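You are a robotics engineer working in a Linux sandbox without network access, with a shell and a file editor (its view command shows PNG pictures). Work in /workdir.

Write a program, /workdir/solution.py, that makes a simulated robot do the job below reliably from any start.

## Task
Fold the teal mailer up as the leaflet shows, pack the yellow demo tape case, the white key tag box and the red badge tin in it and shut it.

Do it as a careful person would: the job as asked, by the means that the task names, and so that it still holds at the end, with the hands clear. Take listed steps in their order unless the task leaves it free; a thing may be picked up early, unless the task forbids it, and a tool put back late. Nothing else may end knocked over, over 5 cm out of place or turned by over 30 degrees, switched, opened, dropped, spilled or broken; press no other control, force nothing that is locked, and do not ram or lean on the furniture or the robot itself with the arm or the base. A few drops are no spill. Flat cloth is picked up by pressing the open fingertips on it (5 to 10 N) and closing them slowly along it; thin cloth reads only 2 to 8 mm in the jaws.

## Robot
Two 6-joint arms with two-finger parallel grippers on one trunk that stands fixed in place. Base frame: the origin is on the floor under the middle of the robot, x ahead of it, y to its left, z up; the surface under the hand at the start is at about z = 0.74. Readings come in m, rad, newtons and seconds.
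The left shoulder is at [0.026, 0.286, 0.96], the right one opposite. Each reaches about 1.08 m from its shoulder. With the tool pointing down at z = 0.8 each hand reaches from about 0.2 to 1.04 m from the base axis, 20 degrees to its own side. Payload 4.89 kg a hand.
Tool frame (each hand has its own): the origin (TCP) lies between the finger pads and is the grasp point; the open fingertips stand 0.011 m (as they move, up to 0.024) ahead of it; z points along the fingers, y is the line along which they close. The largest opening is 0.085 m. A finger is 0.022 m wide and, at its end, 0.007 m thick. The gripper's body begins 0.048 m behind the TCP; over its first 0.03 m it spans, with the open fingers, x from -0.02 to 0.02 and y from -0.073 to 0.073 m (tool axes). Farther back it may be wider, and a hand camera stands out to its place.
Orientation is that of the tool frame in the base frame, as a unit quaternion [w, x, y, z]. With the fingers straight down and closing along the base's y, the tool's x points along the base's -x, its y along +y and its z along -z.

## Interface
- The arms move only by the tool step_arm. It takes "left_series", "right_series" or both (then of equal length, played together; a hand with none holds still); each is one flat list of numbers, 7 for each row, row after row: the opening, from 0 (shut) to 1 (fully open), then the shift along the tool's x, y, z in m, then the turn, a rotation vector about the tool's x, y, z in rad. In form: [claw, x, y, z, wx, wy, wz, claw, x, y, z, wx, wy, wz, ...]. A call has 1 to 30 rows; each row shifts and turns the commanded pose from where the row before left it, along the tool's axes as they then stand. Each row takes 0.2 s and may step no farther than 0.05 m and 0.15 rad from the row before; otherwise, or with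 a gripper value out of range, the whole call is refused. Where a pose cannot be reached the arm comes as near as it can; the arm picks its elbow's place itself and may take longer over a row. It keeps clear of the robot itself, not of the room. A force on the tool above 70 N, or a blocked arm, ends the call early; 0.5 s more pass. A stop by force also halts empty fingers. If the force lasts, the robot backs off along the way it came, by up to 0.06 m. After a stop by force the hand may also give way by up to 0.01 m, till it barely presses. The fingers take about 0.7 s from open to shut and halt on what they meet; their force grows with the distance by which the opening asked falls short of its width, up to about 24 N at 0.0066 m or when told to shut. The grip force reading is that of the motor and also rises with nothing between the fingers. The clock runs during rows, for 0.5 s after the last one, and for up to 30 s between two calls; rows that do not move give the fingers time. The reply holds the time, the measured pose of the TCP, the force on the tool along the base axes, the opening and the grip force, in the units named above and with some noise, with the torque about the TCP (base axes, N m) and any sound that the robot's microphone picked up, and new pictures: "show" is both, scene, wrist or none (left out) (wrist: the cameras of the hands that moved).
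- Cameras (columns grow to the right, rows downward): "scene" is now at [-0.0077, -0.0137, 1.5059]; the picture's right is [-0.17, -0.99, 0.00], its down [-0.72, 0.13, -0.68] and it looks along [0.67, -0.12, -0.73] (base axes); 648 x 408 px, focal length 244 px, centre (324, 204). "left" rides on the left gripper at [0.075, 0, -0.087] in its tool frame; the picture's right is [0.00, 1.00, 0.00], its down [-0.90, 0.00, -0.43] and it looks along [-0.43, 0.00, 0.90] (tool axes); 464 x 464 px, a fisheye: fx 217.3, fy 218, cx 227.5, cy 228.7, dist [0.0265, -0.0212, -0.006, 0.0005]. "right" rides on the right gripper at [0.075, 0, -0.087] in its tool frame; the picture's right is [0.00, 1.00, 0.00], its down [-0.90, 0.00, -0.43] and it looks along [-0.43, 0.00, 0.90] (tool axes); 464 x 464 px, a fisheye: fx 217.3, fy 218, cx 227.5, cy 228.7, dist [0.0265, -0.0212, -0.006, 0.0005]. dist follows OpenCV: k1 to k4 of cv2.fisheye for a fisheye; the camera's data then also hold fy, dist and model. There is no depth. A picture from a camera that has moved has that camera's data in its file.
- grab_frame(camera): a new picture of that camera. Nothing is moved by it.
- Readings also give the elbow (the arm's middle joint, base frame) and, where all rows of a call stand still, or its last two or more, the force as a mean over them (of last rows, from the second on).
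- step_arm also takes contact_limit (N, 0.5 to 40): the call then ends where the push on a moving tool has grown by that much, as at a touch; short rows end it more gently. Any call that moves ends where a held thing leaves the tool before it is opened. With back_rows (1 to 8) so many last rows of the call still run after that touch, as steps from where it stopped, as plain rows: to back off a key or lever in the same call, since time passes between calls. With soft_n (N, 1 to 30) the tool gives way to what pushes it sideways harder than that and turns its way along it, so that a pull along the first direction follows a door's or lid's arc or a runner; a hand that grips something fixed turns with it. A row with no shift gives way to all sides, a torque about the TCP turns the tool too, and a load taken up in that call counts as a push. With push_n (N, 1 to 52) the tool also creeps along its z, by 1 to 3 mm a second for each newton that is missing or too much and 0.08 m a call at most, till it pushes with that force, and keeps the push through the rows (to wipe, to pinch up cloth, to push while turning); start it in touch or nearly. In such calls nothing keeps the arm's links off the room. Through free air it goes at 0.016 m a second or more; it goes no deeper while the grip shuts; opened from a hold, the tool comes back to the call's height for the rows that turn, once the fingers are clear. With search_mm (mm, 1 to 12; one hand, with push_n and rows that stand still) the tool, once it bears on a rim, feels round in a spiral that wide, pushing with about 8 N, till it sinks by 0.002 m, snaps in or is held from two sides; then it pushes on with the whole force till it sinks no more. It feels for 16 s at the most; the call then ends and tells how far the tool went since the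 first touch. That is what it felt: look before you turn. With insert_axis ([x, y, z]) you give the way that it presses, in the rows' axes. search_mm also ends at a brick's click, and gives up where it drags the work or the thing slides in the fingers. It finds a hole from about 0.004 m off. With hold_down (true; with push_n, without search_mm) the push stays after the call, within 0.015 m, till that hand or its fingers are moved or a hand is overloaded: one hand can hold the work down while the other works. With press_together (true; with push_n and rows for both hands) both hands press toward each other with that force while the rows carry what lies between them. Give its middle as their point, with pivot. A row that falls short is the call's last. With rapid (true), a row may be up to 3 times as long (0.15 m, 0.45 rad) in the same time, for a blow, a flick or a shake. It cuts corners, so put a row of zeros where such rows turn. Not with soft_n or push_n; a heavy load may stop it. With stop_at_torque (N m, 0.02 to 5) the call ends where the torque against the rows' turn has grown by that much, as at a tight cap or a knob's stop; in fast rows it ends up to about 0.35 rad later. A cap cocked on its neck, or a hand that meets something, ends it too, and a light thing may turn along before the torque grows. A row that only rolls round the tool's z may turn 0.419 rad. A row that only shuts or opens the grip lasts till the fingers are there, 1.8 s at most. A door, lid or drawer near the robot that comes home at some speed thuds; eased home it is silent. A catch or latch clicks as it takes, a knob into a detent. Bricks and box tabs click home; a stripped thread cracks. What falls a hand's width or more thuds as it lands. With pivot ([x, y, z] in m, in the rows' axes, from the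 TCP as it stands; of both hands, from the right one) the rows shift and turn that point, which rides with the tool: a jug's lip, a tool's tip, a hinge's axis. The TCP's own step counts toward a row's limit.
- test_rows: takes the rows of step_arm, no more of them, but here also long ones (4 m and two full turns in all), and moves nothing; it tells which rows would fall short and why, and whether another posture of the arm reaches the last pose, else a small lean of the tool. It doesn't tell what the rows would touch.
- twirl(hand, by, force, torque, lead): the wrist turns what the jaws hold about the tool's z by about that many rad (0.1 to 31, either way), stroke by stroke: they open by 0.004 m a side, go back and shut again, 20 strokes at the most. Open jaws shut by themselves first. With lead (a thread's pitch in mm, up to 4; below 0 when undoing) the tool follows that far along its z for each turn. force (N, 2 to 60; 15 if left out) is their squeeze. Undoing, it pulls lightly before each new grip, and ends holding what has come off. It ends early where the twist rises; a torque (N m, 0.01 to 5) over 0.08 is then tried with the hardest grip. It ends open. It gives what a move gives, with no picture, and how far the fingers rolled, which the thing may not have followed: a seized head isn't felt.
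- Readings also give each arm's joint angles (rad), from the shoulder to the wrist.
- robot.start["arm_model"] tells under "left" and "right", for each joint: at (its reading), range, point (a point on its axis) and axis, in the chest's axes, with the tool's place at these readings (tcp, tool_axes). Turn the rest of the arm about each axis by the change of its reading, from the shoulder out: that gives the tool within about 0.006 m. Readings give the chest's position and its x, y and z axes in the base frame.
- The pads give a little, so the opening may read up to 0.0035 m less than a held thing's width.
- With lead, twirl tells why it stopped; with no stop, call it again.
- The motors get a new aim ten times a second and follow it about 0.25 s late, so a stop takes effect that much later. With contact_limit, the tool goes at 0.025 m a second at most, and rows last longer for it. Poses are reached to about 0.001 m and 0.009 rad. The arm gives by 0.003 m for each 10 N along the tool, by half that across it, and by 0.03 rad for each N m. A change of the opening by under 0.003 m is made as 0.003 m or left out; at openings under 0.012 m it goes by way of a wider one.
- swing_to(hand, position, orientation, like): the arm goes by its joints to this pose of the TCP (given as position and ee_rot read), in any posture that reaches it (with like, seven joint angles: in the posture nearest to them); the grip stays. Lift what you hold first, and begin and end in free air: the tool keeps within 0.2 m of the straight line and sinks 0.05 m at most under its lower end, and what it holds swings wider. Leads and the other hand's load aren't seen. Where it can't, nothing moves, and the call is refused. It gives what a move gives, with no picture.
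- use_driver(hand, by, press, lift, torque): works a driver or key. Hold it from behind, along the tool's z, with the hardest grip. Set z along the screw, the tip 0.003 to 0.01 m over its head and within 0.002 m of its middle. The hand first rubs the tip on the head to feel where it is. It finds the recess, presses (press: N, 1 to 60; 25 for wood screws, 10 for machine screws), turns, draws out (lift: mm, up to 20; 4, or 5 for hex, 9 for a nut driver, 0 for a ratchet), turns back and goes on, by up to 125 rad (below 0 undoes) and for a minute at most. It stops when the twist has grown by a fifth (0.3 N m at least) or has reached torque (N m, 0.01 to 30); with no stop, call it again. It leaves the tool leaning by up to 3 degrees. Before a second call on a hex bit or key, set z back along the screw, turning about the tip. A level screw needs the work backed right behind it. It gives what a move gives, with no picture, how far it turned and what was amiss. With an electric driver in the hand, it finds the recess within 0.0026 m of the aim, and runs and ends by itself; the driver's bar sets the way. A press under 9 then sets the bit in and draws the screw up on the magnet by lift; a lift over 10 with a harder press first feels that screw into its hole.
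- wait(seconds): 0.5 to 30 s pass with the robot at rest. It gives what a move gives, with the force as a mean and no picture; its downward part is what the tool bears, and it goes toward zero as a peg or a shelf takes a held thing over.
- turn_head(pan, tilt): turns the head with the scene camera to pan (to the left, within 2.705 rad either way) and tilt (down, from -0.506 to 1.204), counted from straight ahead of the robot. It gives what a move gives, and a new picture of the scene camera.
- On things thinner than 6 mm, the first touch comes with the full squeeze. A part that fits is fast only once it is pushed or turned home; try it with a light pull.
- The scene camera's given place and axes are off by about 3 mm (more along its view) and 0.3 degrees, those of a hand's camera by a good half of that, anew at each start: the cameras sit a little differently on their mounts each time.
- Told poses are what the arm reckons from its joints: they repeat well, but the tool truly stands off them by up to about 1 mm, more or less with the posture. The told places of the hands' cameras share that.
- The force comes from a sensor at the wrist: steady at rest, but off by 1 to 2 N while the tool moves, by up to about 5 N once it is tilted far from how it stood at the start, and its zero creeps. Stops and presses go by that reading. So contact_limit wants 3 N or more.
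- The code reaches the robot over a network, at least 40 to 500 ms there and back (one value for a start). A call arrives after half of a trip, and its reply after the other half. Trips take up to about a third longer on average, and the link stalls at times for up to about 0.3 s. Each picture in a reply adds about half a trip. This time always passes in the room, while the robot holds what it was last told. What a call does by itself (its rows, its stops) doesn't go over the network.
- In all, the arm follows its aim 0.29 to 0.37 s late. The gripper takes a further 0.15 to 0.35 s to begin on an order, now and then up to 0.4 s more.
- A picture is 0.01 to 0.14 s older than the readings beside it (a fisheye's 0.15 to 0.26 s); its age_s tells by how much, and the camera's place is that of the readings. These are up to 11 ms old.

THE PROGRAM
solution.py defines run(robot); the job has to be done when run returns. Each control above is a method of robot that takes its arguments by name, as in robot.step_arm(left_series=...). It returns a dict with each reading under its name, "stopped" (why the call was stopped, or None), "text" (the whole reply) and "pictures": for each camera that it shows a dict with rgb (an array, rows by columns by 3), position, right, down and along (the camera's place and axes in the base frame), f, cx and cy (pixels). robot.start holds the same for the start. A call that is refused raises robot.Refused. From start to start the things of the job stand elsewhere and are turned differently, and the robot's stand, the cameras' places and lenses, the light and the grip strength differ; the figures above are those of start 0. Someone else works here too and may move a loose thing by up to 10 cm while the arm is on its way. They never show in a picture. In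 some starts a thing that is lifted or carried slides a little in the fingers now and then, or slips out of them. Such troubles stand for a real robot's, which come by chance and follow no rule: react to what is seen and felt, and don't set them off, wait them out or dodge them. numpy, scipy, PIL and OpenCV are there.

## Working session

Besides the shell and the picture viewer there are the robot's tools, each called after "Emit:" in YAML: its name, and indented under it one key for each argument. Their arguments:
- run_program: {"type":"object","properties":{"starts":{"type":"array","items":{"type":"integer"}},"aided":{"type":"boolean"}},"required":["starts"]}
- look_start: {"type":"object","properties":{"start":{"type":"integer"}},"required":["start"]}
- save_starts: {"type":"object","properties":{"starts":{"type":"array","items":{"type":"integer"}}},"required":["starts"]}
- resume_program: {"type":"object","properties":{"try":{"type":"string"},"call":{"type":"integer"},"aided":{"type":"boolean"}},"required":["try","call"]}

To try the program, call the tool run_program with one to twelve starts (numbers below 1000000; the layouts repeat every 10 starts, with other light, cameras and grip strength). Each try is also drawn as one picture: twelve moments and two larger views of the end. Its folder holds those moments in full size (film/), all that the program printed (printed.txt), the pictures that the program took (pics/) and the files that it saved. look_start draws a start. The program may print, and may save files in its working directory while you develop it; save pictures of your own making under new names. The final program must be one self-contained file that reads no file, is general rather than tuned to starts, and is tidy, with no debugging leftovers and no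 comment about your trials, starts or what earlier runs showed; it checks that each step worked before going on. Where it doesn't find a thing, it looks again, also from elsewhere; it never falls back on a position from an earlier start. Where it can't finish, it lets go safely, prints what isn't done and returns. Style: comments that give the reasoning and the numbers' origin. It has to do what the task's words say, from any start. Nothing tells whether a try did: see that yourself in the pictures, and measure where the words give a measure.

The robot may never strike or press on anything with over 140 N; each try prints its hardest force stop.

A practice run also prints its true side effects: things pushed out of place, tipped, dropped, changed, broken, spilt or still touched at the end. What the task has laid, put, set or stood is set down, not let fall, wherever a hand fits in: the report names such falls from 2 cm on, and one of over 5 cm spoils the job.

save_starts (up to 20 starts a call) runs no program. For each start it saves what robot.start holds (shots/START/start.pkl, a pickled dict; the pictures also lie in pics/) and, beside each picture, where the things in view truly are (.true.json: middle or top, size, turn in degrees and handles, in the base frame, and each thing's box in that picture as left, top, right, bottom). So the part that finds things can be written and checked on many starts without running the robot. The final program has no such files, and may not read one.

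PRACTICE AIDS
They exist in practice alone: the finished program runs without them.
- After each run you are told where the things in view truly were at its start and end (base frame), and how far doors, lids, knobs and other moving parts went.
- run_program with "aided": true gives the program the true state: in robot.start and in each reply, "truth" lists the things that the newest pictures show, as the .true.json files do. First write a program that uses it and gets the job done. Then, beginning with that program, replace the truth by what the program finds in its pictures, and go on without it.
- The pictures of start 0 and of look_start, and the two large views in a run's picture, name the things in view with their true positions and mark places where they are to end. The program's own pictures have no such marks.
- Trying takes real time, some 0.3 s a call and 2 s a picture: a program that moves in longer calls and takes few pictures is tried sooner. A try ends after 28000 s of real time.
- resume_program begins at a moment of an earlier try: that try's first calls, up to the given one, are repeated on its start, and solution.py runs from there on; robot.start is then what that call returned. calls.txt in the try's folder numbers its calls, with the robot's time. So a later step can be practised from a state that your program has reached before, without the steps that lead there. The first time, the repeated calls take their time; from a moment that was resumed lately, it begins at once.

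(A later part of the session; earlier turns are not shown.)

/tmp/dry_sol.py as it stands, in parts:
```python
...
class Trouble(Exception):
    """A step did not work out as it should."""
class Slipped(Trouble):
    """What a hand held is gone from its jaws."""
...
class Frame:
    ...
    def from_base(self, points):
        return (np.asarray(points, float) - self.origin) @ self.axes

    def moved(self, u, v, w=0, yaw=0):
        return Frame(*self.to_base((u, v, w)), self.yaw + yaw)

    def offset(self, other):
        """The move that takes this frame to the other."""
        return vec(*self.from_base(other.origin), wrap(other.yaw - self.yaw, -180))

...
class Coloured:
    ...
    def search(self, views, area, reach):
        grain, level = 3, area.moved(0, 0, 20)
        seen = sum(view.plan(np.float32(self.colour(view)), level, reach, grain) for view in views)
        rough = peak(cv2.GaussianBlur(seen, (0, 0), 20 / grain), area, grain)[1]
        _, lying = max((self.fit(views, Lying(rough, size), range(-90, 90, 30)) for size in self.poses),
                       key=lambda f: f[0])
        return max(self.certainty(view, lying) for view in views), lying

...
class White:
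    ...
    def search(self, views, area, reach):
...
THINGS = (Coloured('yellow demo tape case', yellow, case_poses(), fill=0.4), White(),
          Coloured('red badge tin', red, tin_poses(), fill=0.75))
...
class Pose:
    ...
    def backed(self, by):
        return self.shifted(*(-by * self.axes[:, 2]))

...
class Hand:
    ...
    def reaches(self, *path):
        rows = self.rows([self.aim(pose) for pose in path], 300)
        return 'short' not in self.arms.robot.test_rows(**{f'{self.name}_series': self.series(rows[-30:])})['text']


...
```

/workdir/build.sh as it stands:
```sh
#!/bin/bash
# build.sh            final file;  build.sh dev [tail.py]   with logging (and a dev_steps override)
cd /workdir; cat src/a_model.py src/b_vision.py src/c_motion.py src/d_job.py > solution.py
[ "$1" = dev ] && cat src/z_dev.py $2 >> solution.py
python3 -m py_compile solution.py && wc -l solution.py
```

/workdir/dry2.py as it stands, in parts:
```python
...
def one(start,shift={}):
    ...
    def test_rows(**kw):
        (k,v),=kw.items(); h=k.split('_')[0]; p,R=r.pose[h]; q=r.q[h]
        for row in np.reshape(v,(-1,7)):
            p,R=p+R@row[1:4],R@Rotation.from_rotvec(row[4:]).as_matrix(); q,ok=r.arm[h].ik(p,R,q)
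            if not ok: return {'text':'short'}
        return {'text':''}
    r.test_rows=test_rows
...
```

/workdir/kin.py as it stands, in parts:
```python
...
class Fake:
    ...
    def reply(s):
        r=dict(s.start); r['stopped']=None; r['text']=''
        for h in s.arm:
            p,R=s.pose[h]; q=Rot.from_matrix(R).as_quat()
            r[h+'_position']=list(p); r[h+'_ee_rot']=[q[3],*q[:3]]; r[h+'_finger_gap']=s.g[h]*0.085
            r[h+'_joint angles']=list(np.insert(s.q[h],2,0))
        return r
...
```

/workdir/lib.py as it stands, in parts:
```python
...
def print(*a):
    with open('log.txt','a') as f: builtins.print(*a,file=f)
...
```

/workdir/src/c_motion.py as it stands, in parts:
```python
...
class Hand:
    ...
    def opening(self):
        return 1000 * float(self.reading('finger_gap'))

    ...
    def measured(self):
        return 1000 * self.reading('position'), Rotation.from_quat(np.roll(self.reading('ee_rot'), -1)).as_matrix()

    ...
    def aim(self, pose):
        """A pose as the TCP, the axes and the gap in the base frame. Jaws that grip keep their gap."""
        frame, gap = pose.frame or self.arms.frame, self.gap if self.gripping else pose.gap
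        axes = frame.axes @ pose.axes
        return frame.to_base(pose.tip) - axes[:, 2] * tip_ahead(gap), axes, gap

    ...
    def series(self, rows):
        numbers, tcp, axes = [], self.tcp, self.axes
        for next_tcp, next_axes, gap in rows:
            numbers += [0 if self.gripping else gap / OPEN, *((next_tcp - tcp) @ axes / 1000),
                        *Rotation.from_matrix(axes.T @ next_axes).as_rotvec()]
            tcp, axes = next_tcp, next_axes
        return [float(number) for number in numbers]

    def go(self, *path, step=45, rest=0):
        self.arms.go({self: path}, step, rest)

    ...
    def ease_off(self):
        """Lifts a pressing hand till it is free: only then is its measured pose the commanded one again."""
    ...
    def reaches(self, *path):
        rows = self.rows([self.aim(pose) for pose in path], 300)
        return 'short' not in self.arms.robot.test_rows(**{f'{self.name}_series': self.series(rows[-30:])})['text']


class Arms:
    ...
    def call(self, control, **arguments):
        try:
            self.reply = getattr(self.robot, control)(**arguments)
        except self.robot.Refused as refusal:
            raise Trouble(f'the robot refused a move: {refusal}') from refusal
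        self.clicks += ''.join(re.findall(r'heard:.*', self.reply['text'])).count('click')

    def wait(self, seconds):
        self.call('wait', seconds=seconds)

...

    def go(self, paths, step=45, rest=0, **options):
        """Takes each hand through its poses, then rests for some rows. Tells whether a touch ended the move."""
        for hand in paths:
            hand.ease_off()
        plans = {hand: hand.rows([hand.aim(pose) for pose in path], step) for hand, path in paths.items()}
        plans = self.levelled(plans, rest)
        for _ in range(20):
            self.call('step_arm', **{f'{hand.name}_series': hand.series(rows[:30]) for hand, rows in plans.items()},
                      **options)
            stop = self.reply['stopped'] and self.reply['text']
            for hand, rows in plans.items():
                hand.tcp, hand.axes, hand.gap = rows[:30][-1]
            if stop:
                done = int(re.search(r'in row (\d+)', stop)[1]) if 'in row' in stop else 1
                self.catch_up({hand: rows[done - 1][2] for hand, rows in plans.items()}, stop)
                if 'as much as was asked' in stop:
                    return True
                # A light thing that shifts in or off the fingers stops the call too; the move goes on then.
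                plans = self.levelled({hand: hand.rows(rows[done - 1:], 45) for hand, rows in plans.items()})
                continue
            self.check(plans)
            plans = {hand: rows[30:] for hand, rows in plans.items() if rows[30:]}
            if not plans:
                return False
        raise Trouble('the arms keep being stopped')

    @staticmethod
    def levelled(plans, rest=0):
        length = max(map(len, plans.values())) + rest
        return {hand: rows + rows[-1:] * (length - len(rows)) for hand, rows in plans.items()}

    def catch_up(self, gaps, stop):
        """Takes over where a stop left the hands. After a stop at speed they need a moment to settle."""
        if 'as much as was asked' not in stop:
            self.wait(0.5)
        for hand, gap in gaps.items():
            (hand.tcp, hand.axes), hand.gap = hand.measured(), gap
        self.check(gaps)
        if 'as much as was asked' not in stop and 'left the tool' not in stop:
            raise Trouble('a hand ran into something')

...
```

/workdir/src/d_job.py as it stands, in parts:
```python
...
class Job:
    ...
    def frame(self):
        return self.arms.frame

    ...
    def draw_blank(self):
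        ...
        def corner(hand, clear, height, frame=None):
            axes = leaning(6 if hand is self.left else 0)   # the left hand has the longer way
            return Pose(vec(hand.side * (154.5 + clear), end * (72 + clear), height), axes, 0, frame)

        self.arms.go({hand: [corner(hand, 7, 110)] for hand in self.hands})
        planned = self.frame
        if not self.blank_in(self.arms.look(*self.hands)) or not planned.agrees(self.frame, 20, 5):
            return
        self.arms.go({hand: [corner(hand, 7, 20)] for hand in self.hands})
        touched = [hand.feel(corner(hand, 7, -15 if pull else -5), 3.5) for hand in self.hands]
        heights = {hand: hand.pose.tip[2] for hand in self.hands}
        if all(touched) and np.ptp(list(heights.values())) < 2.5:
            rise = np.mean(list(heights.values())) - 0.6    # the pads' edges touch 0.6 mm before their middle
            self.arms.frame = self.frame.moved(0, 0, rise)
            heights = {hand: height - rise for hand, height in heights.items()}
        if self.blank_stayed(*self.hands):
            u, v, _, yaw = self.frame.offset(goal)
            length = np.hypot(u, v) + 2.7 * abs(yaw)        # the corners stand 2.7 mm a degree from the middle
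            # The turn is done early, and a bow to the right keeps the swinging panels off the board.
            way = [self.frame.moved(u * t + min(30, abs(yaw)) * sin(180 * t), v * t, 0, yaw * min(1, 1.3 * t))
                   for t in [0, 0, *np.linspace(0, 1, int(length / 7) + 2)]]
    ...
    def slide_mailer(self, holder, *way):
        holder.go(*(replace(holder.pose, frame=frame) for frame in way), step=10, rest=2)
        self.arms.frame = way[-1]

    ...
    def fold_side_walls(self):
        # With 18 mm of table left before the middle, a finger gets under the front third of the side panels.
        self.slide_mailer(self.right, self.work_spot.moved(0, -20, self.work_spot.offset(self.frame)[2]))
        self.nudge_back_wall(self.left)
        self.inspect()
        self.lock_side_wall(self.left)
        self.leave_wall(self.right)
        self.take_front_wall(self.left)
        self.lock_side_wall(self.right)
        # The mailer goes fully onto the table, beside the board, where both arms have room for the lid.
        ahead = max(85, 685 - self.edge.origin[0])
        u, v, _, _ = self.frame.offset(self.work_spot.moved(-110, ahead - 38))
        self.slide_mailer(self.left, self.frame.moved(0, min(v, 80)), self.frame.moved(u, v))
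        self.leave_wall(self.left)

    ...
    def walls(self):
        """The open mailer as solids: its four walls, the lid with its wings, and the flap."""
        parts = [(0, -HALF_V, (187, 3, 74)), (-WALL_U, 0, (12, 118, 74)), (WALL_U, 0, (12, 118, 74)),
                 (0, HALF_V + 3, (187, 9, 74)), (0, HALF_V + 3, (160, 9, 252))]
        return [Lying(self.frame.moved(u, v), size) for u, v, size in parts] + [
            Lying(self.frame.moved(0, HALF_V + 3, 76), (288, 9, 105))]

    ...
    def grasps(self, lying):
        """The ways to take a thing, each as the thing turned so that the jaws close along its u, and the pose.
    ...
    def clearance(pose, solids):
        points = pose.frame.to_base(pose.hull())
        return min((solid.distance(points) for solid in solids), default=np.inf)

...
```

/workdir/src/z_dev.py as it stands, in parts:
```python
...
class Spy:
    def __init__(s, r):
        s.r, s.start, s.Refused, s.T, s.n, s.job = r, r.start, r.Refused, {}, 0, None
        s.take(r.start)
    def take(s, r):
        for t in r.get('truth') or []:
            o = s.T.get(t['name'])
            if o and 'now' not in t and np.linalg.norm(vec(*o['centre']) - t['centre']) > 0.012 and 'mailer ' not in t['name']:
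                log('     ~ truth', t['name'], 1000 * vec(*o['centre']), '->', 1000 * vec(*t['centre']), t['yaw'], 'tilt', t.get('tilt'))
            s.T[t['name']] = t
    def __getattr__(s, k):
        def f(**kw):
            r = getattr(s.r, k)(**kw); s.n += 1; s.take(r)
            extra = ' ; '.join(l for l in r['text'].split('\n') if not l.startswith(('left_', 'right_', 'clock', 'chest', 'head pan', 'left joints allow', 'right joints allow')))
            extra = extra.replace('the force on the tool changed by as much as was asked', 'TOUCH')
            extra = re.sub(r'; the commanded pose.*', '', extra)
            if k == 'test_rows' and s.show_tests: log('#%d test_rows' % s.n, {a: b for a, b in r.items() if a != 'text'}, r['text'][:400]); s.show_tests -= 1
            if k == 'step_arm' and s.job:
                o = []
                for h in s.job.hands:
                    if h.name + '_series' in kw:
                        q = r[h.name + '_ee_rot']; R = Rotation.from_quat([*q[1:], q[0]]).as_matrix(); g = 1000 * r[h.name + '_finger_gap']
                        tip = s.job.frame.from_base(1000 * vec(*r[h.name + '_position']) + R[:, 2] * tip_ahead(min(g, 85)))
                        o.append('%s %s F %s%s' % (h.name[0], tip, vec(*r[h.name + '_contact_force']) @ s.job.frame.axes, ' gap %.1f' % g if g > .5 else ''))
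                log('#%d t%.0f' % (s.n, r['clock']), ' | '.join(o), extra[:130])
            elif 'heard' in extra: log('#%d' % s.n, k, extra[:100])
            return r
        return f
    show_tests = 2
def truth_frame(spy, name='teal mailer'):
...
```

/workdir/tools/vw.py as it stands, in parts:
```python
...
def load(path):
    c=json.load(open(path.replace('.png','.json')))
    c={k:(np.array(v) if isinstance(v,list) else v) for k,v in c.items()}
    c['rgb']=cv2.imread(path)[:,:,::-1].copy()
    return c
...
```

```bash
cd /workdir && sed -i "s/if o and 'now' not in t and np/if o and 'centre' in t and 'now' not in t and np/" src/z_dev.py && grep -n "def grasps" -A22 src/d_job.py; python3 - <<'EOF'
import dry2
res,r,job=dry2.one(9)
from dry2 import *
th=THINGS[1]
others=[l for o,l in job.last_seen.items() if o is not th and o not in job.packed]
for held,grasp in job.grasps(job.last_seen[th]):
    print(job.frame.offset(held.frame),[[round(job.clearance(grasp.backed(b),[s])) for s in job.walls()+others] for b in (0,50,100)], job.left.reaches(grasp.backed(100),grasp))
import json,glob
names={}
for f in glob.glob('shots/*/pics/*.true.json'):
    for t in json.load(open(f))['things']:
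        if 'mailer' not in t['name']: names.setdefault(t['name'],set()).add(int(f.split('/')[1])%10)
print(names)
EOF
```

```text
475:    def grasps(self, lying):
476-        """The ways to take a thing, each as the thing turned so that the jaws close along its u, and the pose.
477-
478-        The jaws' links, 145 mm across when wide open, fit into the mailer only lengthwise. So the key box is taken
479-        by its length, which leaves the front of the mailer to the case."""
480-        (length, width, height), turned = lying.size, self.frame.offset(lying.frame)[3]
481-        if length == width:
482-            size, yaws = lying.size, np.arange(-120, 90, 30)
483-        elif length < OPEN - 8:
484-            size, yaws = lying.size, turned + vec(0, 180)
485-        else:
486-            size, yaws = (width, length, height), turned + vec(90, -90)
487-        # Leaning gives reach, and keeps the hand's body off the upright lid.
488-        for lean, yaw in itertools.product((16, 28) if size[0] < 30 else (8,), sorted(wrap(yaws, -180), key=abs)):
489-            if -150 < yaw < 85:     # from beyond these the wrist's travel would not last to the mailer
490-                frame = Frame(*lying.frame.origin, self.frame.yaw + yaw)
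491-                yield Lying(frame, size), Pose(vec(0, 0, max(4, height - 20)), leaning(lean),
492-                                               min(OPEN, size[0] + 24), frame)
493-
494-    @staticmethod
495-    def clearance(pose, solids):
496-        points = pose.frame.to_base(pose.hull())
497-        return min((solid.distance(points) for solid in solids), default=np.inf)
[-188.    5.    9.   62.] [[16, 15, 168, 31, 39, -3, 44], [64, 47, 174, 50, 35, -4, 63], [95, 59, 192, 64, 31, -4, 104]] True
[-188.    5.    9. -118.] [[99, 47, 225, 49, 59, -3, 39], [109, 65, 239, 67, 65, 1, 50], [122, 82, 254, 84, 71, 11, 89]] True
{'yellow demo tape case': {0, 1, 2, 3, 4, 5, 6, 7, 8, 9}, 'white key tag box': {0, 1, 2, 3, 4, 5, 6, 7, 8, 9}, 'red badge tin': {0, 1, 2, 3, 4, 5, 6, 7, 8, 9}, 'green patch plug': {8, 3, 5, 6}, 'yellow patch plug': {0, 3, 5, 6, 8}, 'red patch plug': {8, 3, 5, 6}, 'blue patch plug': {8, 3}, 'order board': {0, 1, 2, 3, 4, 5, 6, 7, 8, 9}, 'orange patch plug': {8, 3}, 'purple patch plug': {3}, 'green patch lead': {3}, 'yellow patch lead': {3}, 'red patch lead': {3}, 'patch lead board': {3}}
```

```bash
cd /workdir && for sh in 70 40 0; do sed -i -E "s/work_spot.moved\(-?[0-9]+, ahead - 38\)/work_spot.moved(-$sh, ahead - 38)/" src/d_job.py; echo $sh; python3 dry2.py; done
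```

```text
70
0 ok 257 1770; 1 ok 262 1790; 2 ok 258 1797; 3 ok 258 1798; 4 ok 268 1806; 5 ok 257 1758; 6 ok 257 1763; 7 ok 257 1759; 8 ok 257 1771; 9 ok 257 1770; {'yellow demo tape case': array([  0. , -27. ,   2.8, -90. ]), 'white key tag box': array([ 0. , 22. ,  2.8,  0. ]), 'red badge tin': array([ 0. , 22. , 19.8,  0. ])}
40
0 ok 257 1772; 1 ok 262 1790; 2 ok 258 1799; 3 ok 258 1800; 4 ok 268 1806; 5 ok 257 1759; 6 ok 257 1766; 7 ok 257 1760; 8 ok 257 1773; 9 ok 257 1770; {'yellow demo tape case': array([  0. , -27. ,   2.8, -90. ]), 'white key tag box': array([ 0. , 22. ,  2.8,  0. ]), 'red badge tin': array([ 0. , 22. , 19.8,  0. ])}
0
0 
  call 178 REACH {'left': (1, True, [0.71, 1.33, 0.2, 1.63, 1.66, 0.7])} [('pack', 1263), ('put_in', 1322)] 178 1287; 1 
  call 183 REACH {'left': (2, False, [0.7, 1.43, 0.03, 1.54, 1.66, 0.7])} [('pack', 1263), ('put_in', 1322)] 183 1302; 2 ok 258 1802; 3 ok 258 1804; 4 ok 268 1807; 5 ok 257 1760; 6 ok 257 1769; 7 ok 257 1762; 8 ok 257 1777; 9 ok 257 1770; {'yellow demo tape case': array([  0. , -27. ,   2.8, -90. ]), 'white key tag box': array([ 0. , 22. ,  2.8,  0. ]), 'red badge tin': array([ 0. , 22. , 19.8,  0. ])}
```

```bash
cd /workdir && python3 - <<'EOF'
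p='/workdir/src/d_job.py'; s=open(p).read()
old=s[s.index("        # The mailer goes fully onto the table, beside"):s.index("        self.slide_mailer(self.left, self.frame.moved(0, min(v, 80))")]
s=s.replace(old,'''        # The mailer goes fully onto the table, to where the left hand reaches into it and the right one has room.
        x, y, z = self.work_spot.origin
        u, v, _ = self.frame.from_base((max(x + 47, 685), max(y, -200), z))
''')
open(p,'w').write(s)
EOF
python3 dry2.py; ./build.sh dev tail_survey.py
```

```text
0 ok 257 1770; 1 ok 262 1790; 2 ok 258 1800; 3 ok 258 1802; 4 ok 268 1806; 5 ok 257 1759; 6 ok 257 1769; 7 ok 257 1762; 8 ok 257 1777; 9 ok 257 1770; {'yellow demo tape case': array([  0. , -27. ,   2.8, -90. ]), 'white key tag box': array([ 0. , 22. ,  2.8,  0. ]), 'red badge tin': array([ 0. , 22. , 19.8,  0. ])}
1589 solution.py
```

Emit:
run_program:
  starts: [1]
  aided: true

```text
start 1: the program ran to its end; ended at 81 s after 58 calls; force stops 0; side effects: none; picture: runs/040_start1/film.png
truly, at the start (base frame, m): teal mailer middle [0.788, -0.257, 0.741], turned -115.0 degrees; yellow demo tape case middle [0.89, 0.075, 0.783], turned -90.0 degrees; teal mailer inside top [0.792, -0.258, 0.743], turned -115.0 degrees; white key tag box middle [0.707, 0.029, 0.757], turned 59.0 degrees; red badge tin middle [0.81, 0.075, 0.758], turned -90.0 degrees; teal mailer right inner wall middle [0.702, -0.444, 0.741], turned to 0.0 degrees (shut 90.0, open 0.0); teal mailer right wall top middle [0.718, -0.41, 0.741], turned to 0.0 degrees (shut 90.0, open 0.0); teal mailer right front ear middle [0.655, -0.324, 0.741], turned to -0.0 degrees (shut 90.0, open 0.0); teal mailer right outer wall middle [0.734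, -0.374, 0.741], turned to -0.0 degrees (shut 90.0, open 0.0); teal mailer right back ear middle [0.824, -0.401, 0.741], turned to 0.0 degrees (shut 90.0, open 0.0); teal mailer front wall middle [0.702, -0.218, 0.741], turned to 0.0 degrees (shut 90.0, open 0.0); order board middle [0.8, 0.075, 0.744], turned -90.0 degrees; teal mailer back wall middle [0.874, -0.296, 0.741], turned to -0.0 degrees (shut 90.0, open 0.0); teal mailer right lid wing middle [0.914, -0.433, 0.741], turned to 0.0 degrees (shut 90.0, open 0.0); teal mailer left front ear middle [0.752, -0.112, 0.741], turned to -0.0 degrees (shut 90.0, open 0.0)
truly, at the end (base frame, m): teal mailer middle [0.637, -0.278, 0.742], turned -90.0 degrees; yellow demo tape case middle [0.888, -0.033, 0.78], turned -90.0 degrees; teal mailer inside top [0.641, -0.278, 0.743], turned -90.0 degrees; white key tag box middle [0.707, 0.029, 0.757], turned 59.0 degrees; red badge tin middle [0.81, 0.075, 0.758], turned -90.0 degrees; order board middle [0.8, 0.075, 0.744], turned -90.0 degrees; yellow patch plug middle [0.912, 0.178, 0.754], turned -90.0 degrees; teal mailer left lid wing middle [0.825, -0.169, 0.742], turned to 0.0 degrees (shut 90.0, open 0.0); green patch plug middle [0.912, 0.218, 0.754], turned -90.0 degrees; teal mailer left back ear middle [0.73, -0.162, 0.742], turned to 0.0 degrees (shut 90.0, open 0.0); yellow patch lead middle [1.045, 0.178, 0.752]; red patch plug middle [0.912, 0.258, 0.754], turned -90.0 degrees; teal mailer left inner wall middle [0.637, -0.072, 0.742], turned to 0.0 degrees (shut 90.0, open 0.0); green patch lead middle [1.045, 0.218, 0.752]; teal mailer left wall top middle [0.637, -0.111, 0.742], turned to 0.1 degrees (shut 90.0, open 0.0); teal mailer tuck flap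 middle [0.914, -0.278, 0.741], turned to 0.0 degrees (shut 90.0, open 0.0)
truly, parts that move: teal mailer right inner wall turns from 90 (shut) to 0 (open) degrees: 0 at the start, 0 to 0 on the way, 0 at the end; teal mailer right wall top turns from 90 (shut) to 0 (open) degrees: 0 at the start, 0 to 0 on the way, 0 at the end; teal mailer right front ear turns from 90 (shut) to 0 (open) degrees: -0 at the start, -0 to -0 on the way, 0 at the end; teal mailer right outer wall turns from 90 (shut) to 0 (open) degrees: -0 at the start, -0 to -0 on the way, -0 at the end; teal mailer right back ear turns from 90 (shut) to 0 (open) degrees: 0 at the start, 0 to 0 on the way, 0 at the end; teal mailer front wall turns from 90 (shut) to 0 (open) degrees: 0 at the start, 0 to 0 on the way, -0 at the end; teal mailer back wall turns from 90 (shut) to 0 (open) degrees: -0 at the start, -0 to -0 on the way, -0 at the end; teal mailer right lid wing turns from 90 (shut) to 0 (open) degrees: 0 at the start, 0 to 0 on the way, 0 at the end
Could not yellow demo tape case: the left hand cannot reach its place.
Not done: yellow demo tape case; white key tag box; red badge tin
The left hand stays where it is: the left hand cannot reach its place.
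```

```bash
cd /workdir && grep -v "^#.* t[0-9].* F " runs/040_start1/log.txt | cut -c1-420 | head -60; tail -32 runs/040_start1/log.txt | grep "^#" | cut -c1-200
```

```text
== survey
  V #4 blank True match 0.92 seen err [ 2.8 -1.4  0.   0.5] used [ 2.8 -1.4  0.   0.5]  0.4s
  V #4 search yellow demo tape case 0.97 err [-0.3 -3.8  0.5  1. ] (109, 17, 69) tilt 0 0.2s
  V #4 search white key tag box 1.02 err [-1.4 -2.   0.5  2. ] (74, 40, 17) tilt 0 1.6s
  V #4 search red badge tin 0.97 err [-0.8 -1.8  0.   0. ] (54, 54, 18) tilt 0 0.0s
  V survey edge [598.9  -0.6 740. ] -90.0 board [803.9  74.6 740. ] -88 true [800.  75. 744.] work [ 637.  -273.9  740. ]
== far
#5 test_rows {'stopped': None, 'left hand would fall short': 'row 1, 2, 3, 4 (row 1: joint 3 at its end (1 is at the shoulder); short by 0.138 m and 0.052 rad; no clear posture reaches the last pose from here)', 'truth': [{'name': 'teal mailer', 'centre': [0.788, -0.257, 0.741], 'size': [0.186, 0.118, 0.003], 'yaw': -115.0, 'tilt': 0, 'foot_top_z': [0.74, 0.743]}, {'name': 'yellow demo tape case', 'centre': [0.89, 0.
== place
  V #9 stayed True match 0.98 seen err [ 1.8 -2.4  0.   0.3] used [ 2.8 -1.4  0.   0.5]  0.1s
     ~ truth teal mailer [ 788. -257.  741.] -> [ 706. -286.  741.] -87.0 tilt 0
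  V #15 blank True match 0.96 seen err [ 0.8 -0.6  0.  -0.1] used [ 0.8 -0.6  0.  -0.1]  0.4s
  V #19 blank True match 0.97 seen err [ 1.3 -1.9  0.  -0.2] used [ 1.3 -1.9  0.  -0.2]  0.4s
  V #25 stayed True match 0.97 seen err [-0.7 -0.9 -0.8 -0.2] used [ 1.3 -1.9 -0.8 -0.2]  0.1s
     ~ truth teal mailer [ 706. -286.  742.] -> [ 637. -278.  742.] -90.0 tilt 0
  V #30 blank True match 0.97 seen err [ 0.  -1.1 -0.8  0.1] used [ 0.  -1.1 -0.8  0.1]  0.4s
== insp
  V #34 mailer True match 0.95 seen err [ 0.5 -0.1 -0.8  0.1] used [ 0.5 -0.1 -0.8  0.1]  0.1s
== yellow demo tape case
  V #42 search yellow demo tape case 0.98 err [ 0.7 -0.8  0.5  0. ] (109, 17, 69) tilt 0 0.4s
#43 test_rows {'stopped': None, 'every row is in reach': '', 'truth': [{'name': 'teal mailer', 'centre': [0.637, -0.278, 0.742], 'size': [0.186, 0.118, 0.003], 'yaw': -90.0, 'tilt': 0, 'foot_top_z': [0.74, 0.743]}, {'name': 'yellow demo tape case', 'centre': [0.89, 0.075, 0.783], 'size': [0.109, 0.017, 0.069], 'yaw': -90.0, 'tilt': 0, 'foot_top_z': [0.749, 0.818]}, {'name': 'teal mailer inside', 'top': [0.641, -0.278
  V #46 refine yellow demo tape case 0.98 err [-0.3 -0.8  0.5  0.5] (109, 17, 69) tilt 0 0.1s
     ~ truth yellow demo tape case [890.  76. 784.] -> [889.  76. 823.] -90.0 tilt 0
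     ~ truth yellow demo tape case [889.  76. 823.] -> [888. -27. 874.] -90.0 tilt 0
ine 1589, in <lambda>
    return [('survey', job.survey), ('far', far), ('place', job.place_blank), ('insp', away)] + [(t.name, lambda t=t: carry(t)) for t in THINGS]
                                                                                                                      ~~~~~^^^
  File "solution.py", line 1575, in carry
    hand.go(lifted, replace(lifted, tip=vec(-240, *lifted.tip[1:])), c(-240, -15, 100), step=30)
    ~~~~~~~^^^^^^^^^^^^^^^^^^^^^^^^^^^^^^^^^^^^^^^^^^^^^^^^^^^^^^^^^^^^^^^^^^^^^^^^^^^^^^^^^^^^^
  File "solution.py", line 605, in go
    self.arms.go({self: path}, step, rest)
    ~~~~~~~~~~~~^^^^^^^^^^^^^^^^^^^^^^^^^^
  File "solution.py", line 696, in go
    self.check(plans)
    ~~~~~~~~~~^^^^^^^
  File "solution.py", line 722, in check
    raise Trouble(f'the {hand.name} hand cannot reach its place')
<run_path>.Trouble: the left hand cannot reach its place

     ~ truth yellow demo tape case [888. -27. 874.] -> [888. -26. 783.] -90.0 tilt 0
#44 t59 l [-371.6  254.6  126.7] F [-0.3  0.1  0. ] gap 40.8 
#48 t62 l [-361.2  253.7   92. ] F [-0.1 -0.6 -0.3] gap 40.8 
#49 t64 l [-351.8  254.5   58.8] F [-0.2 -0.2  0.1] gap 40.8 
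#50 t66 l [-352.4  254.4   58.7] F [ 0.4 -0.6 -0.5] gap 17.3 
#51 t67 l [-352.3  253.4   98.2] F [-0.2 -0.1 -1.3] gap 17.3 
#52 t69 l [-249.7  252.1  148.9] F [-0.6 -0.4 -1.2] gap 17.3 left hand out of reach, approached as far as the arm can: row 6 (row 6: joint 3 at its end (1 is at the shoulder); short by 0.01 m
#53 t74 l [-250.7  252.1   58.4] F [-0.  -0.3  0.5] gap 17.3 stopped in row 20 (left hand): TOUCH
#54 t76 l [-250.9  252.2   58.3] F [ 0.1 -0.2 -0.2] gap 32.1 
#55 t77 l [-270.1  252.3  125.7] F [-0.4 -1.2 -0.7] gap 32.1 
#56 t79 l [-271.   250.4  198.1] F [-0.1 -1.1 -0.9] gap 32.1 left hand out of reach, approached as far as the arm can: row 3 (row 3: joint 3 at its end (1 is at the shoulder); short by 0.022 
#57 t80 r [330.    0.  320.1] F [0.1 0.2 0.3] 
#58 t81 r [329.9   0.1 319.9] F [-0.4  0.2  0.3] 
```

```bash
cd /workdir && python3 - <<'EOF'
p='/workdir/src/c_motion.py'; s=open(p).read()
old=s[s.index("    def go(self, paths, step=45"):]
new='''    def go(self, paths, step=45, rest=0, **options):
        """Takes each hand through its poses, then rests for some rows. Tells whether a touch ended the move."""
        for hand in paths:
            hand.ease_off()
        plans = {hand: hand.rows([hand.aim(pose) for pose in path], step) for hand, path in paths.items()}
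        for _ in range(20):
            length = max(map(len, plans.values()), default=0) + rest
            if not length:
                return False
            plans, rest = {hand: rows + rows[-1:] * (length - len(rows)) for hand, rows in plans.items()}, 0
            self.call('step_arm', **{f'{hand.name}_series': hand.series(rows[:30]) for hand, rows in plans.items()},
                      **options)
            text, stopped = self.reply['text'], self.reply['stopped']
            touched, short = 'as much as was asked' in text, 'out of reach' in text
            done = int(re.search(r'row (\\d+)', text)[1]) if stopped or short else min(length, 30)
            if (stopped or short) and not touched:
                self.wait(0.5)      # stopped at speed, the arm swings back to where it is now commanded
            for hand, rows in plans.items():
                hand.tcp, hand.axes, hand.gap = rows[done - 1]
                if stopped or short:
                    hand.tcp, hand.axes = hand.measured()
            self.check_holds()
            if touched:
                return True
            if short and done == length:
                raise Trouble('a hand cannot reach its place')
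            # A light thing that shifts against the fingers stops the call too; then the move goes on.
            if stopped and not short and 'left the tool' not in text:
                raise Trouble('a hand ran into something')
            # So it does after a row on the way that is out of reach, by cutting that corner.
            onward = min(done + 2, length - 1) if short else done - bool(stopped)
            plans = {hand: hand.rows(rows[onward:], 45) for hand, rows in plans.items()}
        raise Trouble('the arms keep being stopped')

    def check_holds(self):
        for hand in self.hands:
            if hand.held and hand.opening() < max(hand.held / 2, hand.held - 6):
                hand.held = 0
                raise Slipped(f'the {hand.name} hand lost its hold')
'''
s=s.replace(old,new)
s=s.replace('''        return 'short' not in self.arms.robot.test_rows(**{f'{self.name}_series': self.series(rows[-30:])})['text']''',
'''        test = self.arms.robot.test_rows(**{f'{self.name}_series': self.series(rows[-30:])})
        return 'every row is in reach' in test['text']''')
open(p,'w').write(s)
p='/workdir/src/d_job.py'; s=open(p).read()
s=s.replace("- 0.6    # the pads' edges touch 0.6 mm before their middle","- 0.3    # the pads' edges touch before their middle")
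open(p,'w').write(s)
p='/workdir/src/z_dev.py'; s=open(p).read()
s=s.replace("show_tests = 2","show_tests = 0")
open(p,'w').write(s)
EOF
sed -i "s/return {'text':''}/return {'text':'every row is in reach'}/" dry2.py; python3 dry2.py; ./build.sh dev
```

```text
0 ok 257 1770; 1 ok 262 1790; 2 ok 258 1800; 3 ok 258 1802; 4 ok 268 1806; 5 ok 257 1759; 6 ok 257 1769; 7 ok 257 1762; 8 ok 257 1777; 9 ok 257 1770; {'yellow demo tape case': array([  0. , -27. ,   2.8, -90. ]), 'white key tag box': array([ 0. , 22. ,  2.8,  0. ]), 'red badge tin': array([ 0. , 22. , 19.8,  0. ])}
1548 solution.py
```

Emit:
run_program:
  starts: [1,2,9]
  aided: true

```text
start 1: the program ran to its end; ended at 390 s after 169 calls; force stops 0; side effects: none; picture: runs/041_start1/film.png
truly, at the start (base frame, m): teal mailer middle [0.788, -0.257, 0.741], turned -115.0 degrees; yellow demo tape case middle [0.89, 0.075, 0.783], turned -90.0 degrees; teal mailer inside top [0.792, -0.258, 0.743], turned -115.0 degrees; white key tag box middle [0.707, 0.029, 0.757], turned 59.0 degrees; red badge tin middle [0.81, 0.075, 0.758], turned -90.0 degrees; teal mailer right inner wall middle [0.702, -0.444, 0.741], turned to 0.0 degrees (shut 90.0, open 0.0); teal mailer right wall top middle [0.718, -0.41, 0.741], turned to 0.0 degrees (shut 90.0, open 0.0); teal mailer right front ear middle [0.655, -0.324, 0.741], turned to -0.0 degrees (shut 90.0, open 0.0); teal mailer right outer wall middle [0.734, -0.374, 0.741], turned to -0.0 degrees (shut 90.0, open 0.0); teal mailer right back ear middle [0.824, -0.401, 0.741], turned to 0.0 degrees (shut 90.0, open 0.0); teal mailer front wall middle [0.702, -0.218, 0.741], turned to 0.0 degrees (shut 90.0, open 0.0); order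 board middle [0.8, 0.075, 0.744], turned -90.0 degrees; teal mailer back wall middle [0.874, -0.296, 0.741], turned to -0.0 degrees (shut 90.0, open 0.0); teal mailer right lid wing middle [0.914, -0.433, 0.741], turned to 0.0 degrees (shut 90.0, open 0.0); teal mailer left front ear middle [0.752, -0.112, 0.741], turned to -0.0 degrees (shut 90.0, open 0.0)
truly, at the end (base frame, m): teal mailer middle [0.636, -0.277, 0.741], turned -90.0 degrees; yellow demo tape case middle [0.89, 0.075, 0.783], turned -90.0 degrees; teal mailer inside top [0.64, -0.277, 0.743], turned -90.0 degrees; white key tag box middle [0.707, 0.029, 0.757], turned 59.0 degrees; red badge tin middle [0.81, 0.075, 0.758], turned -90.0 degrees; teal mailer tuck flap middle [0.735, -0.277, 0.955], turned to 1.0 degrees (shut 90.0, open 0.0); teal mailer left lid wing middle [0.718, -0.168, 0.868], turned to 1.3 degrees (shut 90.0, open 0.0); teal mailer right lid wing middle [0.72, -0.385, 0.868], turned to 0.3 degrees (shut 90.0, open 0.0); teal mailer lid middle [0.719, -0.277, 0.868], turned to 0.6 degrees (shut 90.0, open 0.0); teal mailer right front ear middle [0.603, -0.368, 0.777], turned to 88.4 degrees (shut 90.0, open 0.0); teal mailer front wall middle [0.575, -0.278, 0.777], turned to 87.0 degrees (shut 90.0, open 0.0); teal mailer right back ear middle [0.677, -0.369, 0.78], turned to 86.7 degrees (shut 90.0, open 0.0); teal mailer left inner wall middle [0.634, -0.071, 0.742], turned to 0.6 degrees (shut 90.0, open 0.0); teal mailer left back ear middle [0.675, -0.186, 0.78], turned to 86.4 degrees (shut 90.0, open 0.0); teal mailer left front ear middle [0.601, -0.188, 0.777], turned to 89.7 degrees (shut 90.0, open 0.0); teal mailer left wall top middle [0.635, -0.11, 0.742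], turned to -0.6 degrees (shut 90.0, open 0.0)
truly, parts that move: teal mailer right inner wall turns from 90 (shut) to 0 (open) degrees: 0 at the start, 0 to 1.3 on the way, 0.8 at the end; teal mailer right wall top turns from 90 (shut) to 0 (open) degrees: 0 at the start, -1.2 to 0.1 on the way, -0.8 at the end; teal mailer right front ear turns from 90 (shut) to 0 (open) degrees: -0 at the start, -23.7 to 150.7 on the way, 88.4 at the end; teal mailer right outer wall turns from 90 (shut) to 0 (open) degrees: -0 at the start, -0 to 0.9 on the way, 0.2 at the end; teal mailer right back ear turns from 90 (shut) to 0 (open) degrees: 0 at the start, -38.8 to 147.7 on the way, 86.7 at the end; teal mailer front wall turns from 90 (shut) to 0 (open) degrees: 0 at the start, -2.4 to 146.7 on the way, 87 at the end; teal mailer back wall turns from 90 (shut) to 0 (open) degrees: -0 at the start, -1.2 to 151.1 on the way, 78.8 at the end; teal mailer right lid wing turns from 90 (shut) to 0 (open) degrees: 0 at the start, 0 to 0.4 on the way, 0.3 at the end
Could not fold in the ears: the left back ear does not stay folded.
Not done: fold in the ears; fold and lock the side walls; pack the yellow demo tape case; pack the white key tag box; pack the red badge tin; fold the wings and the flap of the lid; shut the lid

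start 2: the program ran to its end; ended at 248 s after 106 calls; force stops 0; side effects: none; picture: runs/041_start2/film.png
truly, at the start (base frame, m): teal mailer middle [0.652, -0.195, 0.741], turned -114.0 degrees; yellow demo tape case middle [0.74, 0.125, 0.783], turned -90.0 degrees; teal mailer inside top [0.655, -0.197, 0.743], turned -114.0 degrees; white key tag box middle [0.556, 0.08, 0.757], turned 178.0 degrees; red badge tin middle [0.66, 0.125, 0.758], turned -90.0 degrees; teal mailer right back ear middle [0.689, -0.34, 0.741], turned to 0.0 degrees (shut 90.0, open 0.0); teal mailer right outer wall middle [0.599, -0.313, 0.741], turned to -0.0 degrees (shut 90.0, open 0.0); teal mailer right wall top middle [0.583, -0.348, 0.741], turned to 0.0 degrees (shut 90.0, open 0.0); teal mailer right inner wall middle [0.567, -0.383, 0.741], turned to 0.0 degrees (shut 90.0, open 0.0); teal mailer back wall middle [0.738, -0.234, 0.741], turned to -0.0 degrees (shut 90.0, open 0.0); teal mailer right lid wing middle [0.778, -0.371, 0.741], turned to 0.0 degrees (shut 90.0, open 0.0); teal mailer right front ear middle [0.519, -0.263, 0.741], turned to -0.0 degrees (shut 90.0, open 0.0); order board middle [0.65, 0.125, 0.744], turned -90.0 degrees; teal mailer lid middle [0.823, -0.272, 0.741], turned to -0.0 degrees (shut 90.0, open 0.0); teal mailer front wall middle [0.566, -0.157, 0.741], turned to 0.0 degrees (shut 90.0, open 0.0); teal mailer left back ear middle [0.784, -0.127, 0.741], turned to 0.0 degrees (shut 90.0, open 0.0)
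truly, at the end (base frame, m): teal mailer middle [0.492, -0.222, 0.741], turned -89.0 degrees; yellow demo tape case middle [0.74, 0.125, 0.783], turned -90.0 degrees; teal mailer inside top [0.496, -0.222, 0.743], turned -89.0 degrees; white key tag box middle [0.556, 0.08, 0.757], turned 178.0 degrees; red badge tin middle [0.66, 0.125, 0.758], turned -90.0 degrees; teal mailer tuck flap middle [0.583, -0.22, 0.957], turned to 1.2 degrees (shut 90.0, open 0.0); teal mailer right lid wing middle [0.573, -0.329, 0.868], turned to 0.3 degrees (shut 90.0, open 0.0); teal mailer left lid wing middle [0.569, -0.112, 0.868], turned to 0.0 degrees (shut 90.0, open 0.0); teal mailer lid middle [0.571, -0.22, 0.868], turned to 0.9 degrees (shut 90.0, open 0.0); teal mailer left front ear middle [0.424, -0.107, 0.775], turned to -11.5 degrees (shut 90.0, open 0.0); teal mailer front wall middle [0.431, -0.223, 0.777], turned to 87.3 degrees (shut 90.0, open 0.0); teal mailer right inner wall middle [0.496, -0.428, 0.742], turned to 1.0 degrees (shut 90.0, open 0.0); teal mailer right front ear middle [0.459, -0.313, 0.777], turned to 88.9 degrees (shut 90.0, open 0.0); teal mailer back wall middle [0.557, -0.221, 0.777], turned to 80.7 degrees (shut 90.0, open 0.0); teal mailer right wall top middle [0.495, -0.39, 0.742], turned to -1.1 degrees (shut 90.0, open 0.0); teal mailer right back ear middle [0.566, -0.336, 0.774], turned to -17.2 degrees (shut 90.0, open 0.0)
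truly, parts that move: teal mailer right back ear turns from 90 (shut) to 0 (open) degrees: 0 at the start, -38.4 to 0 on the way, -17.2 at the end; teal mailer right outer wall turns from 90 (shut) to 0 (open) degrees: -0 at the start, -0 to 1 on the way, 0.2 at the end; teal mailer right wall top turns from 90 (shut) to 0 (open) degrees: 0 at the start, -1.2 to 0 on the way, -1.1 at the end; teal mailer right inner wall turns from 90 (shut) to 0 (open) degrees: 0 at the start, 0 to 1.3 on the way, 1 at the end; teal mailer back wall turns from 90 (shut) to 0 (open) degrees: -0 at the start, -0.8 to 150.9 on the way, 80.7 at the end; teal mailer right lid wing turns from 90 (shut) to 0 (open) degrees: 0 at the start, 0 to 0.3 on the way, 0.3 at the end; teal mailer right front ear turns from 90 (shut) to 0 (open) degrees: -0 at the start, -26.7 to 148.9 on the way, 88.9 at the end; teal mailer lid turns from 90 (shut) to 0 (open) degrees: -0 at the start, -0 to 7.6 on the way, 0.9 at the end
Could not fold in the ears: the right front ear does not stay folded.
Not done: fold in the ears; fold and lock the side walls; pack the yellow demo tape case; pack the white key tag box; pack the red badge tin; fold the wings and the flap of the lid; shut the lid

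start 9: the program ran to its end; ended at 254 s after 105 calls; force stops 0; side effects: none; picture: runs/041_start9/film.png
truly, at the start (base frame, m): teal mailer middle [0.707, -0.2, 0.741], turned -78.0 degrees; yellow demo tape case middle [0.875, 0.123, 0.783], turned -89.0 degrees; teal mailer inside top [0.711, -0.199, 0.743], turned -78.0 degrees; white key tag box middle [0.69, 0.075, 0.757], turned 152.0 degrees; red badge tin middle [0.795, 0.121, 0.758], turned -89.0 degrees; teal mailer right front ear middle [0.639, -0.333, 0.741], turned to -0.0 degrees (shut 90.0, open 0.0); teal mailer front wall middle [0.615, -0.219, 0.741], turned to -0.0 degrees (shut 90.0, open 0.0); teal mailer right outer wall middle [0.733, -0.326, 0.741], turned to -0.0 degrees (shut 90.0, open 0.0); teal mailer right wall top middle [0.74, -0.364, 0.741], turned to 0.0 degrees (shut 90.0, open 0.0); teal mailer right inner wall middle [0.748, -0.402, 0.741], turned to 0.0 degrees (shut 90.0, open 0.0); teal mailer right back ear middle [0.821, -0.295, 0.741], turned to 0.0 degrees (shut 90.0, open 0.0); teal mailer left front ear middle [0.592, -0.104, 0.741], turned to -0.0 degrees (shut 90.0, open 0.0); teal mailer back wall middle [0.8, -0.181, 0.741], turned to -0.0 degrees (shut 90.0, open 0.0); teal mailer left outer wall middle [0.681, -0.074, 0.741], turned to -0.0 degrees (shut 90.0, open 0.0); teal mailer left inner wall middle [0.666, 0.002, 0.741], turned to 0.0 degrees (shut 90.0, open 0.0); teal mailer left wall top middle [0.673, -0.035, 0.741], turned to 0.0 degrees (shut 90.0, open 0.0)
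truly, at the end (base frame, m): teal mailer middle [0.644, -0.232, 0.741], turned -90.0 degrees; yellow demo tape case middle [0.875, 0.123, 0.783], turned -89.0 degrees; teal mailer inside top [0.648, -0.232, 0.743], turned -90.0 degrees; white key tag box middle [0.69, 0.075, 0.757], turned 152.0 degrees; red badge tin middle [0.795, 0.121, 0.758], turned -89.0 degrees; teal mailer tuck flap middle [0.737, -0.232, 0.956], turned to 1.2 degrees (shut 90.0, open 0.0); teal mailer left lid wing middle [0.724, -0.124, 0.868], turned to 0.0 degrees (shut 90.0, open 0.0); teal mailer lid middle [0.724, -0.232, 0.868], turned to 0.9 degrees (shut 90.0, open 0.0); teal mailer right lid wing middle [0.723, -0.341, 0.868], turned to 0.4 degrees (shut 90.0, open 0.0); teal mailer front wall middle [0.583, -0.231, 0.777], turned to 86.5 degrees (shut 90.0, open 0.0); teal mailer left front ear middle [0.579, -0.115, 0.775], turned to -9.3 degrees (shut 90.0, open 0.0); teal mailer right inner wall middle [0.643, -0.438, 0.742], turned to 0.9 degrees (shut 90.0, open 0.0); teal mailer back wall middle [0.709, -0.232, 0.777], turned to 80.3 degrees (shut 90.0, open 0.0); teal mailer right front ear middle [0.609, -0.322, 0.777], turned to 89.4 degrees (shut 90.0, open 0.0); teal mailer right wall top middle [0.643, -0.4, 0.742], turned to -1.0 degrees (shut 90.0, open 0.0); teal mailer right back ear middle [0.715, -0.347, 0.774], turned to -16.2 degrees (shut 90.0, open 0.0)
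truly, parts that move: teal mailer right front ear turns from 90 (shut) to 0 (open) degrees: -0 at the start, -22.7 to 149.5 on the way, 89.4 at the end; teal mailer front wall turns from 90 (shut) to 0 (open) degrees: -0 at the start, -2.4 to 146.3 on the way, 86.5 at the end; teal mailer right outer wall turns from 90 (shut) to 0 (open) degrees: -0 at the start, -0 to 1 on the way, 0.1 at the end; teal mailer right wall top turns from 90 (shut) to 0 (open) degrees: 0 at the start, -1.1 to 0 on the way, -1 at the end; teal mailer right inner wall turns from 90 (shut) to 0 (open) degrees: 0 at the start, 0 to 1.2 on the way, 0.9 at the end; teal mailer right back ear turns from 90 (shut) to 0 (open) degrees: 0 at the start, -36.3 to 0 on the way, -16.2 at the end; teal mailer left front ear turns from 90 (shut) to 0 (open) degrees: -0 at the start, -22.7 to -0 on the way, -9.3 at the end; teal mailer back wall turns from 90 (shut) to 0 (open) degrees: -0 at the start, -1 to 150.4 on the way, 80.3 at the end
Could not fold in the ears: the right front ear does not stay folded.
Not done: fold in the ears; fold and lock the side walls; pack the yellow demo tape case; pack the white key tag box; pack the red badge tin; fold the wings and the flap of the lid; shut the lid
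```

```bash
cd /workdir; for s in 1 2 9; do echo; grep -E "  V|  S" runs/041_start$s/log.txt | grep -v search | sed 's/  */ /g' | cut -c1-170 | tail -n +6; done; python3 tools/sheet.py 041_start2 @-6:
```

```text
 V #24 stayed True match 0.97 seen err [-1.2 -0.9 -0.3 -0.6] used [ 1.8 -1.9 -0.3 -0.2] 0.1s
 V #29 blank True match 0.97 seen err [ 1.5 -2.1 -0.3 0.3] used [ 1.5 -2.1 -0.3 0.3] 0.4s
 V #57 mailer True match 0.96 seen err [-0. -1.1 -0.3 -0.4] used [-0. -1.1 -0.3 -0.4] Bwall 90/88.4 0.2s
 V #79 mailer True match 0.95 seen err [-0.1 -1.1 -0.3 -0.7] used [-0.1 -1.1 -0.3 -0.7] Bwall 89/87.9, Fwall 88/86.3 0.4s
 S Bwall 88, Fwall 86, LBear -17, LFear -10, RBear -17, RFear -10 []
 V #86 mailer True match 0.95 seen err [-4.1 -0.6 -0.3 -0.2] used [-4.1 -0.1 -0.3 0.3] Bwall 87/85.9 0.1s
 V #94 mailer True match 0.95 seen err [-2.6 0.9 -0.3 -0.1] used [-2.6 0.9 -0.3 0.3] RFear 62/88.6, Bwall 83/81.6 0.3s
 V #102 mailer True match 0.95 seen err [-3.1 0.9 -0.3 -0.2] used [-3.1 0.9 -0.3 0.3] RBear 116/86.8, Bwall 83/81.7 0.3s
 V #109 mailer True match 0.95 seen err [ 1.9 -0.6 -0.3 0.3] used [ 1.9 -0.6 -0.3 0.3] Bwall 82/81.7 0.1s
 V #116 mailer True match 0.95 seen err [ 0.9 -0.6 -0.3 0.3] used [ 0.9 0.4 -0.3 0.3] Bwall 82/81.1 0.1s
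 V #124 mailer True match 0.94 seen err [-0.1 0.4 -0.3 0.3] used [-0.1 0.4 -0.3 0.3] LFear 44/88.1, Bwall 82/80.4 0.3s
 V #132 mailer True match 0.94 seen err [-0.6 0.4 -0.3 0.3] used [-0.6 0.4 -0.3 0.3] LFear 12/89.7, Bwall 82/80.1 0.2s
 V #140 mailer True match 0.94 seen err [ 1.9 -0.1 -0.3 0.5] used [ 1.9 0.4 -0.3 0.3] LFear 60/89.7, Bwall 80/79.9 0.3s
 V #148 mailer True match 0.95 seen err [ 0.9 -0.1 -0.3 -0.5] used [ 0.9 0.4 -0.3 -0.7] LBear 51/86.4, Bwall 82/81.2 0.4s
 V #156 mailer True match 0.94 seen err [-0.6 0.4 -0.3 -0.7] used [-0.6 0.4 -0.3 -0.7] LBear 53/86.4, Bwall 80/78.5 0.3s
 V #164 mailer True match 0.95 seen err [ 0.4 0.4 -0.3 0.3] used [ 0.4 0.4 -0.3 0.3] LBear 52/86.4, Bwall 80/78.8 0.3s

 V #48 mailer True match 0.96 seen err [ 1.1 0.9 0.3 -0.1] used [ 1.1 0.9 0.3 -0.1] Bwall 90/88.4 0.2s
 V #70 mailer True match 0.96 seen err [1.5 0.9 0.3 0.4] used [1.5 0.9 0.3 0.4] Bwall 89/88.1, Fwall 94/86.9 0.3s
 S Bwall 88, Fwall 87, LBear -17, LFear -12, RBear -17, RFear -12 []
 V #77 mailer True match 0.95 seen err [2. 2.9 0.3 0.4] used [2. 0.9 0.3 0.4] Bwall 87/86.6 0.1s
 V #85 mailer True match 0.96 seen err [2. 2.9 0.3 0.4] used [2. 0.9 0.3 0.4] RFear 20/85.9, Bwall 82/82.4 0.3s
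 V #93 mailer True match 0.96 seen err [-1. 0.9 0.3 -0.2] used [-1. 0.9 0.3 0.4] RFear 26/87.6, Bwall 80/81.3 0.3s
 V #101 mailer True match 0.96 seen err [3. 2.9 0.3 0.4] used [3. 0.9 0.3 0.4] RFear 24/88.9, Bwall 80/80.7 0.2s

 V #47 mailer True match 0.96 seen err [ 3.1 0.8 -0.4 0.1] used [ 3.1 0.8 -0.4 0.1] Bwall 90/88.1 0.2s
 V #69 mailer True match 0.96 seen err [ 2.5 -1.1 -0.4 0.6] used [ 2.5 -1.1 -0.4 0.6] Fwall 160/86.2, Bwall 88/87.6 0.5s
 S Bwall 88, Fwall 86, LBear -16, LFear -9, RBear -16, RFear -9 []
 V #76 mailer True match 0.96 seen err [ 1. -2.1 -0.4 0.1] used [ 1. -0.1 -0.4 -0.4] Bwall 86/85.8 0.2s
 V #84 mailer True match 0.96 seen err [ 1.5 -3.1 -0.4 0.3] used [ 1.5 -1.1 -0.4 -0.4] RFear 0/87.8, Bwall 80/82.0 0.3s
 V #92 mailer True match 0.97 seen err [ 1.5 -2.6 -0.4 0.1] used [ 1.5 -1.1 -0.4 -0.4] RFear 0/89.1, Bwall 80/81.1 0.3s
 V #100 mailer True match 0.97 seen err [ 0.5 -2.6 -0.4 0.1] used [ 0.5 -1.1 -0.4 -0.4] RFear 0/89.4, Bwall 79/80.3 0.4s
```

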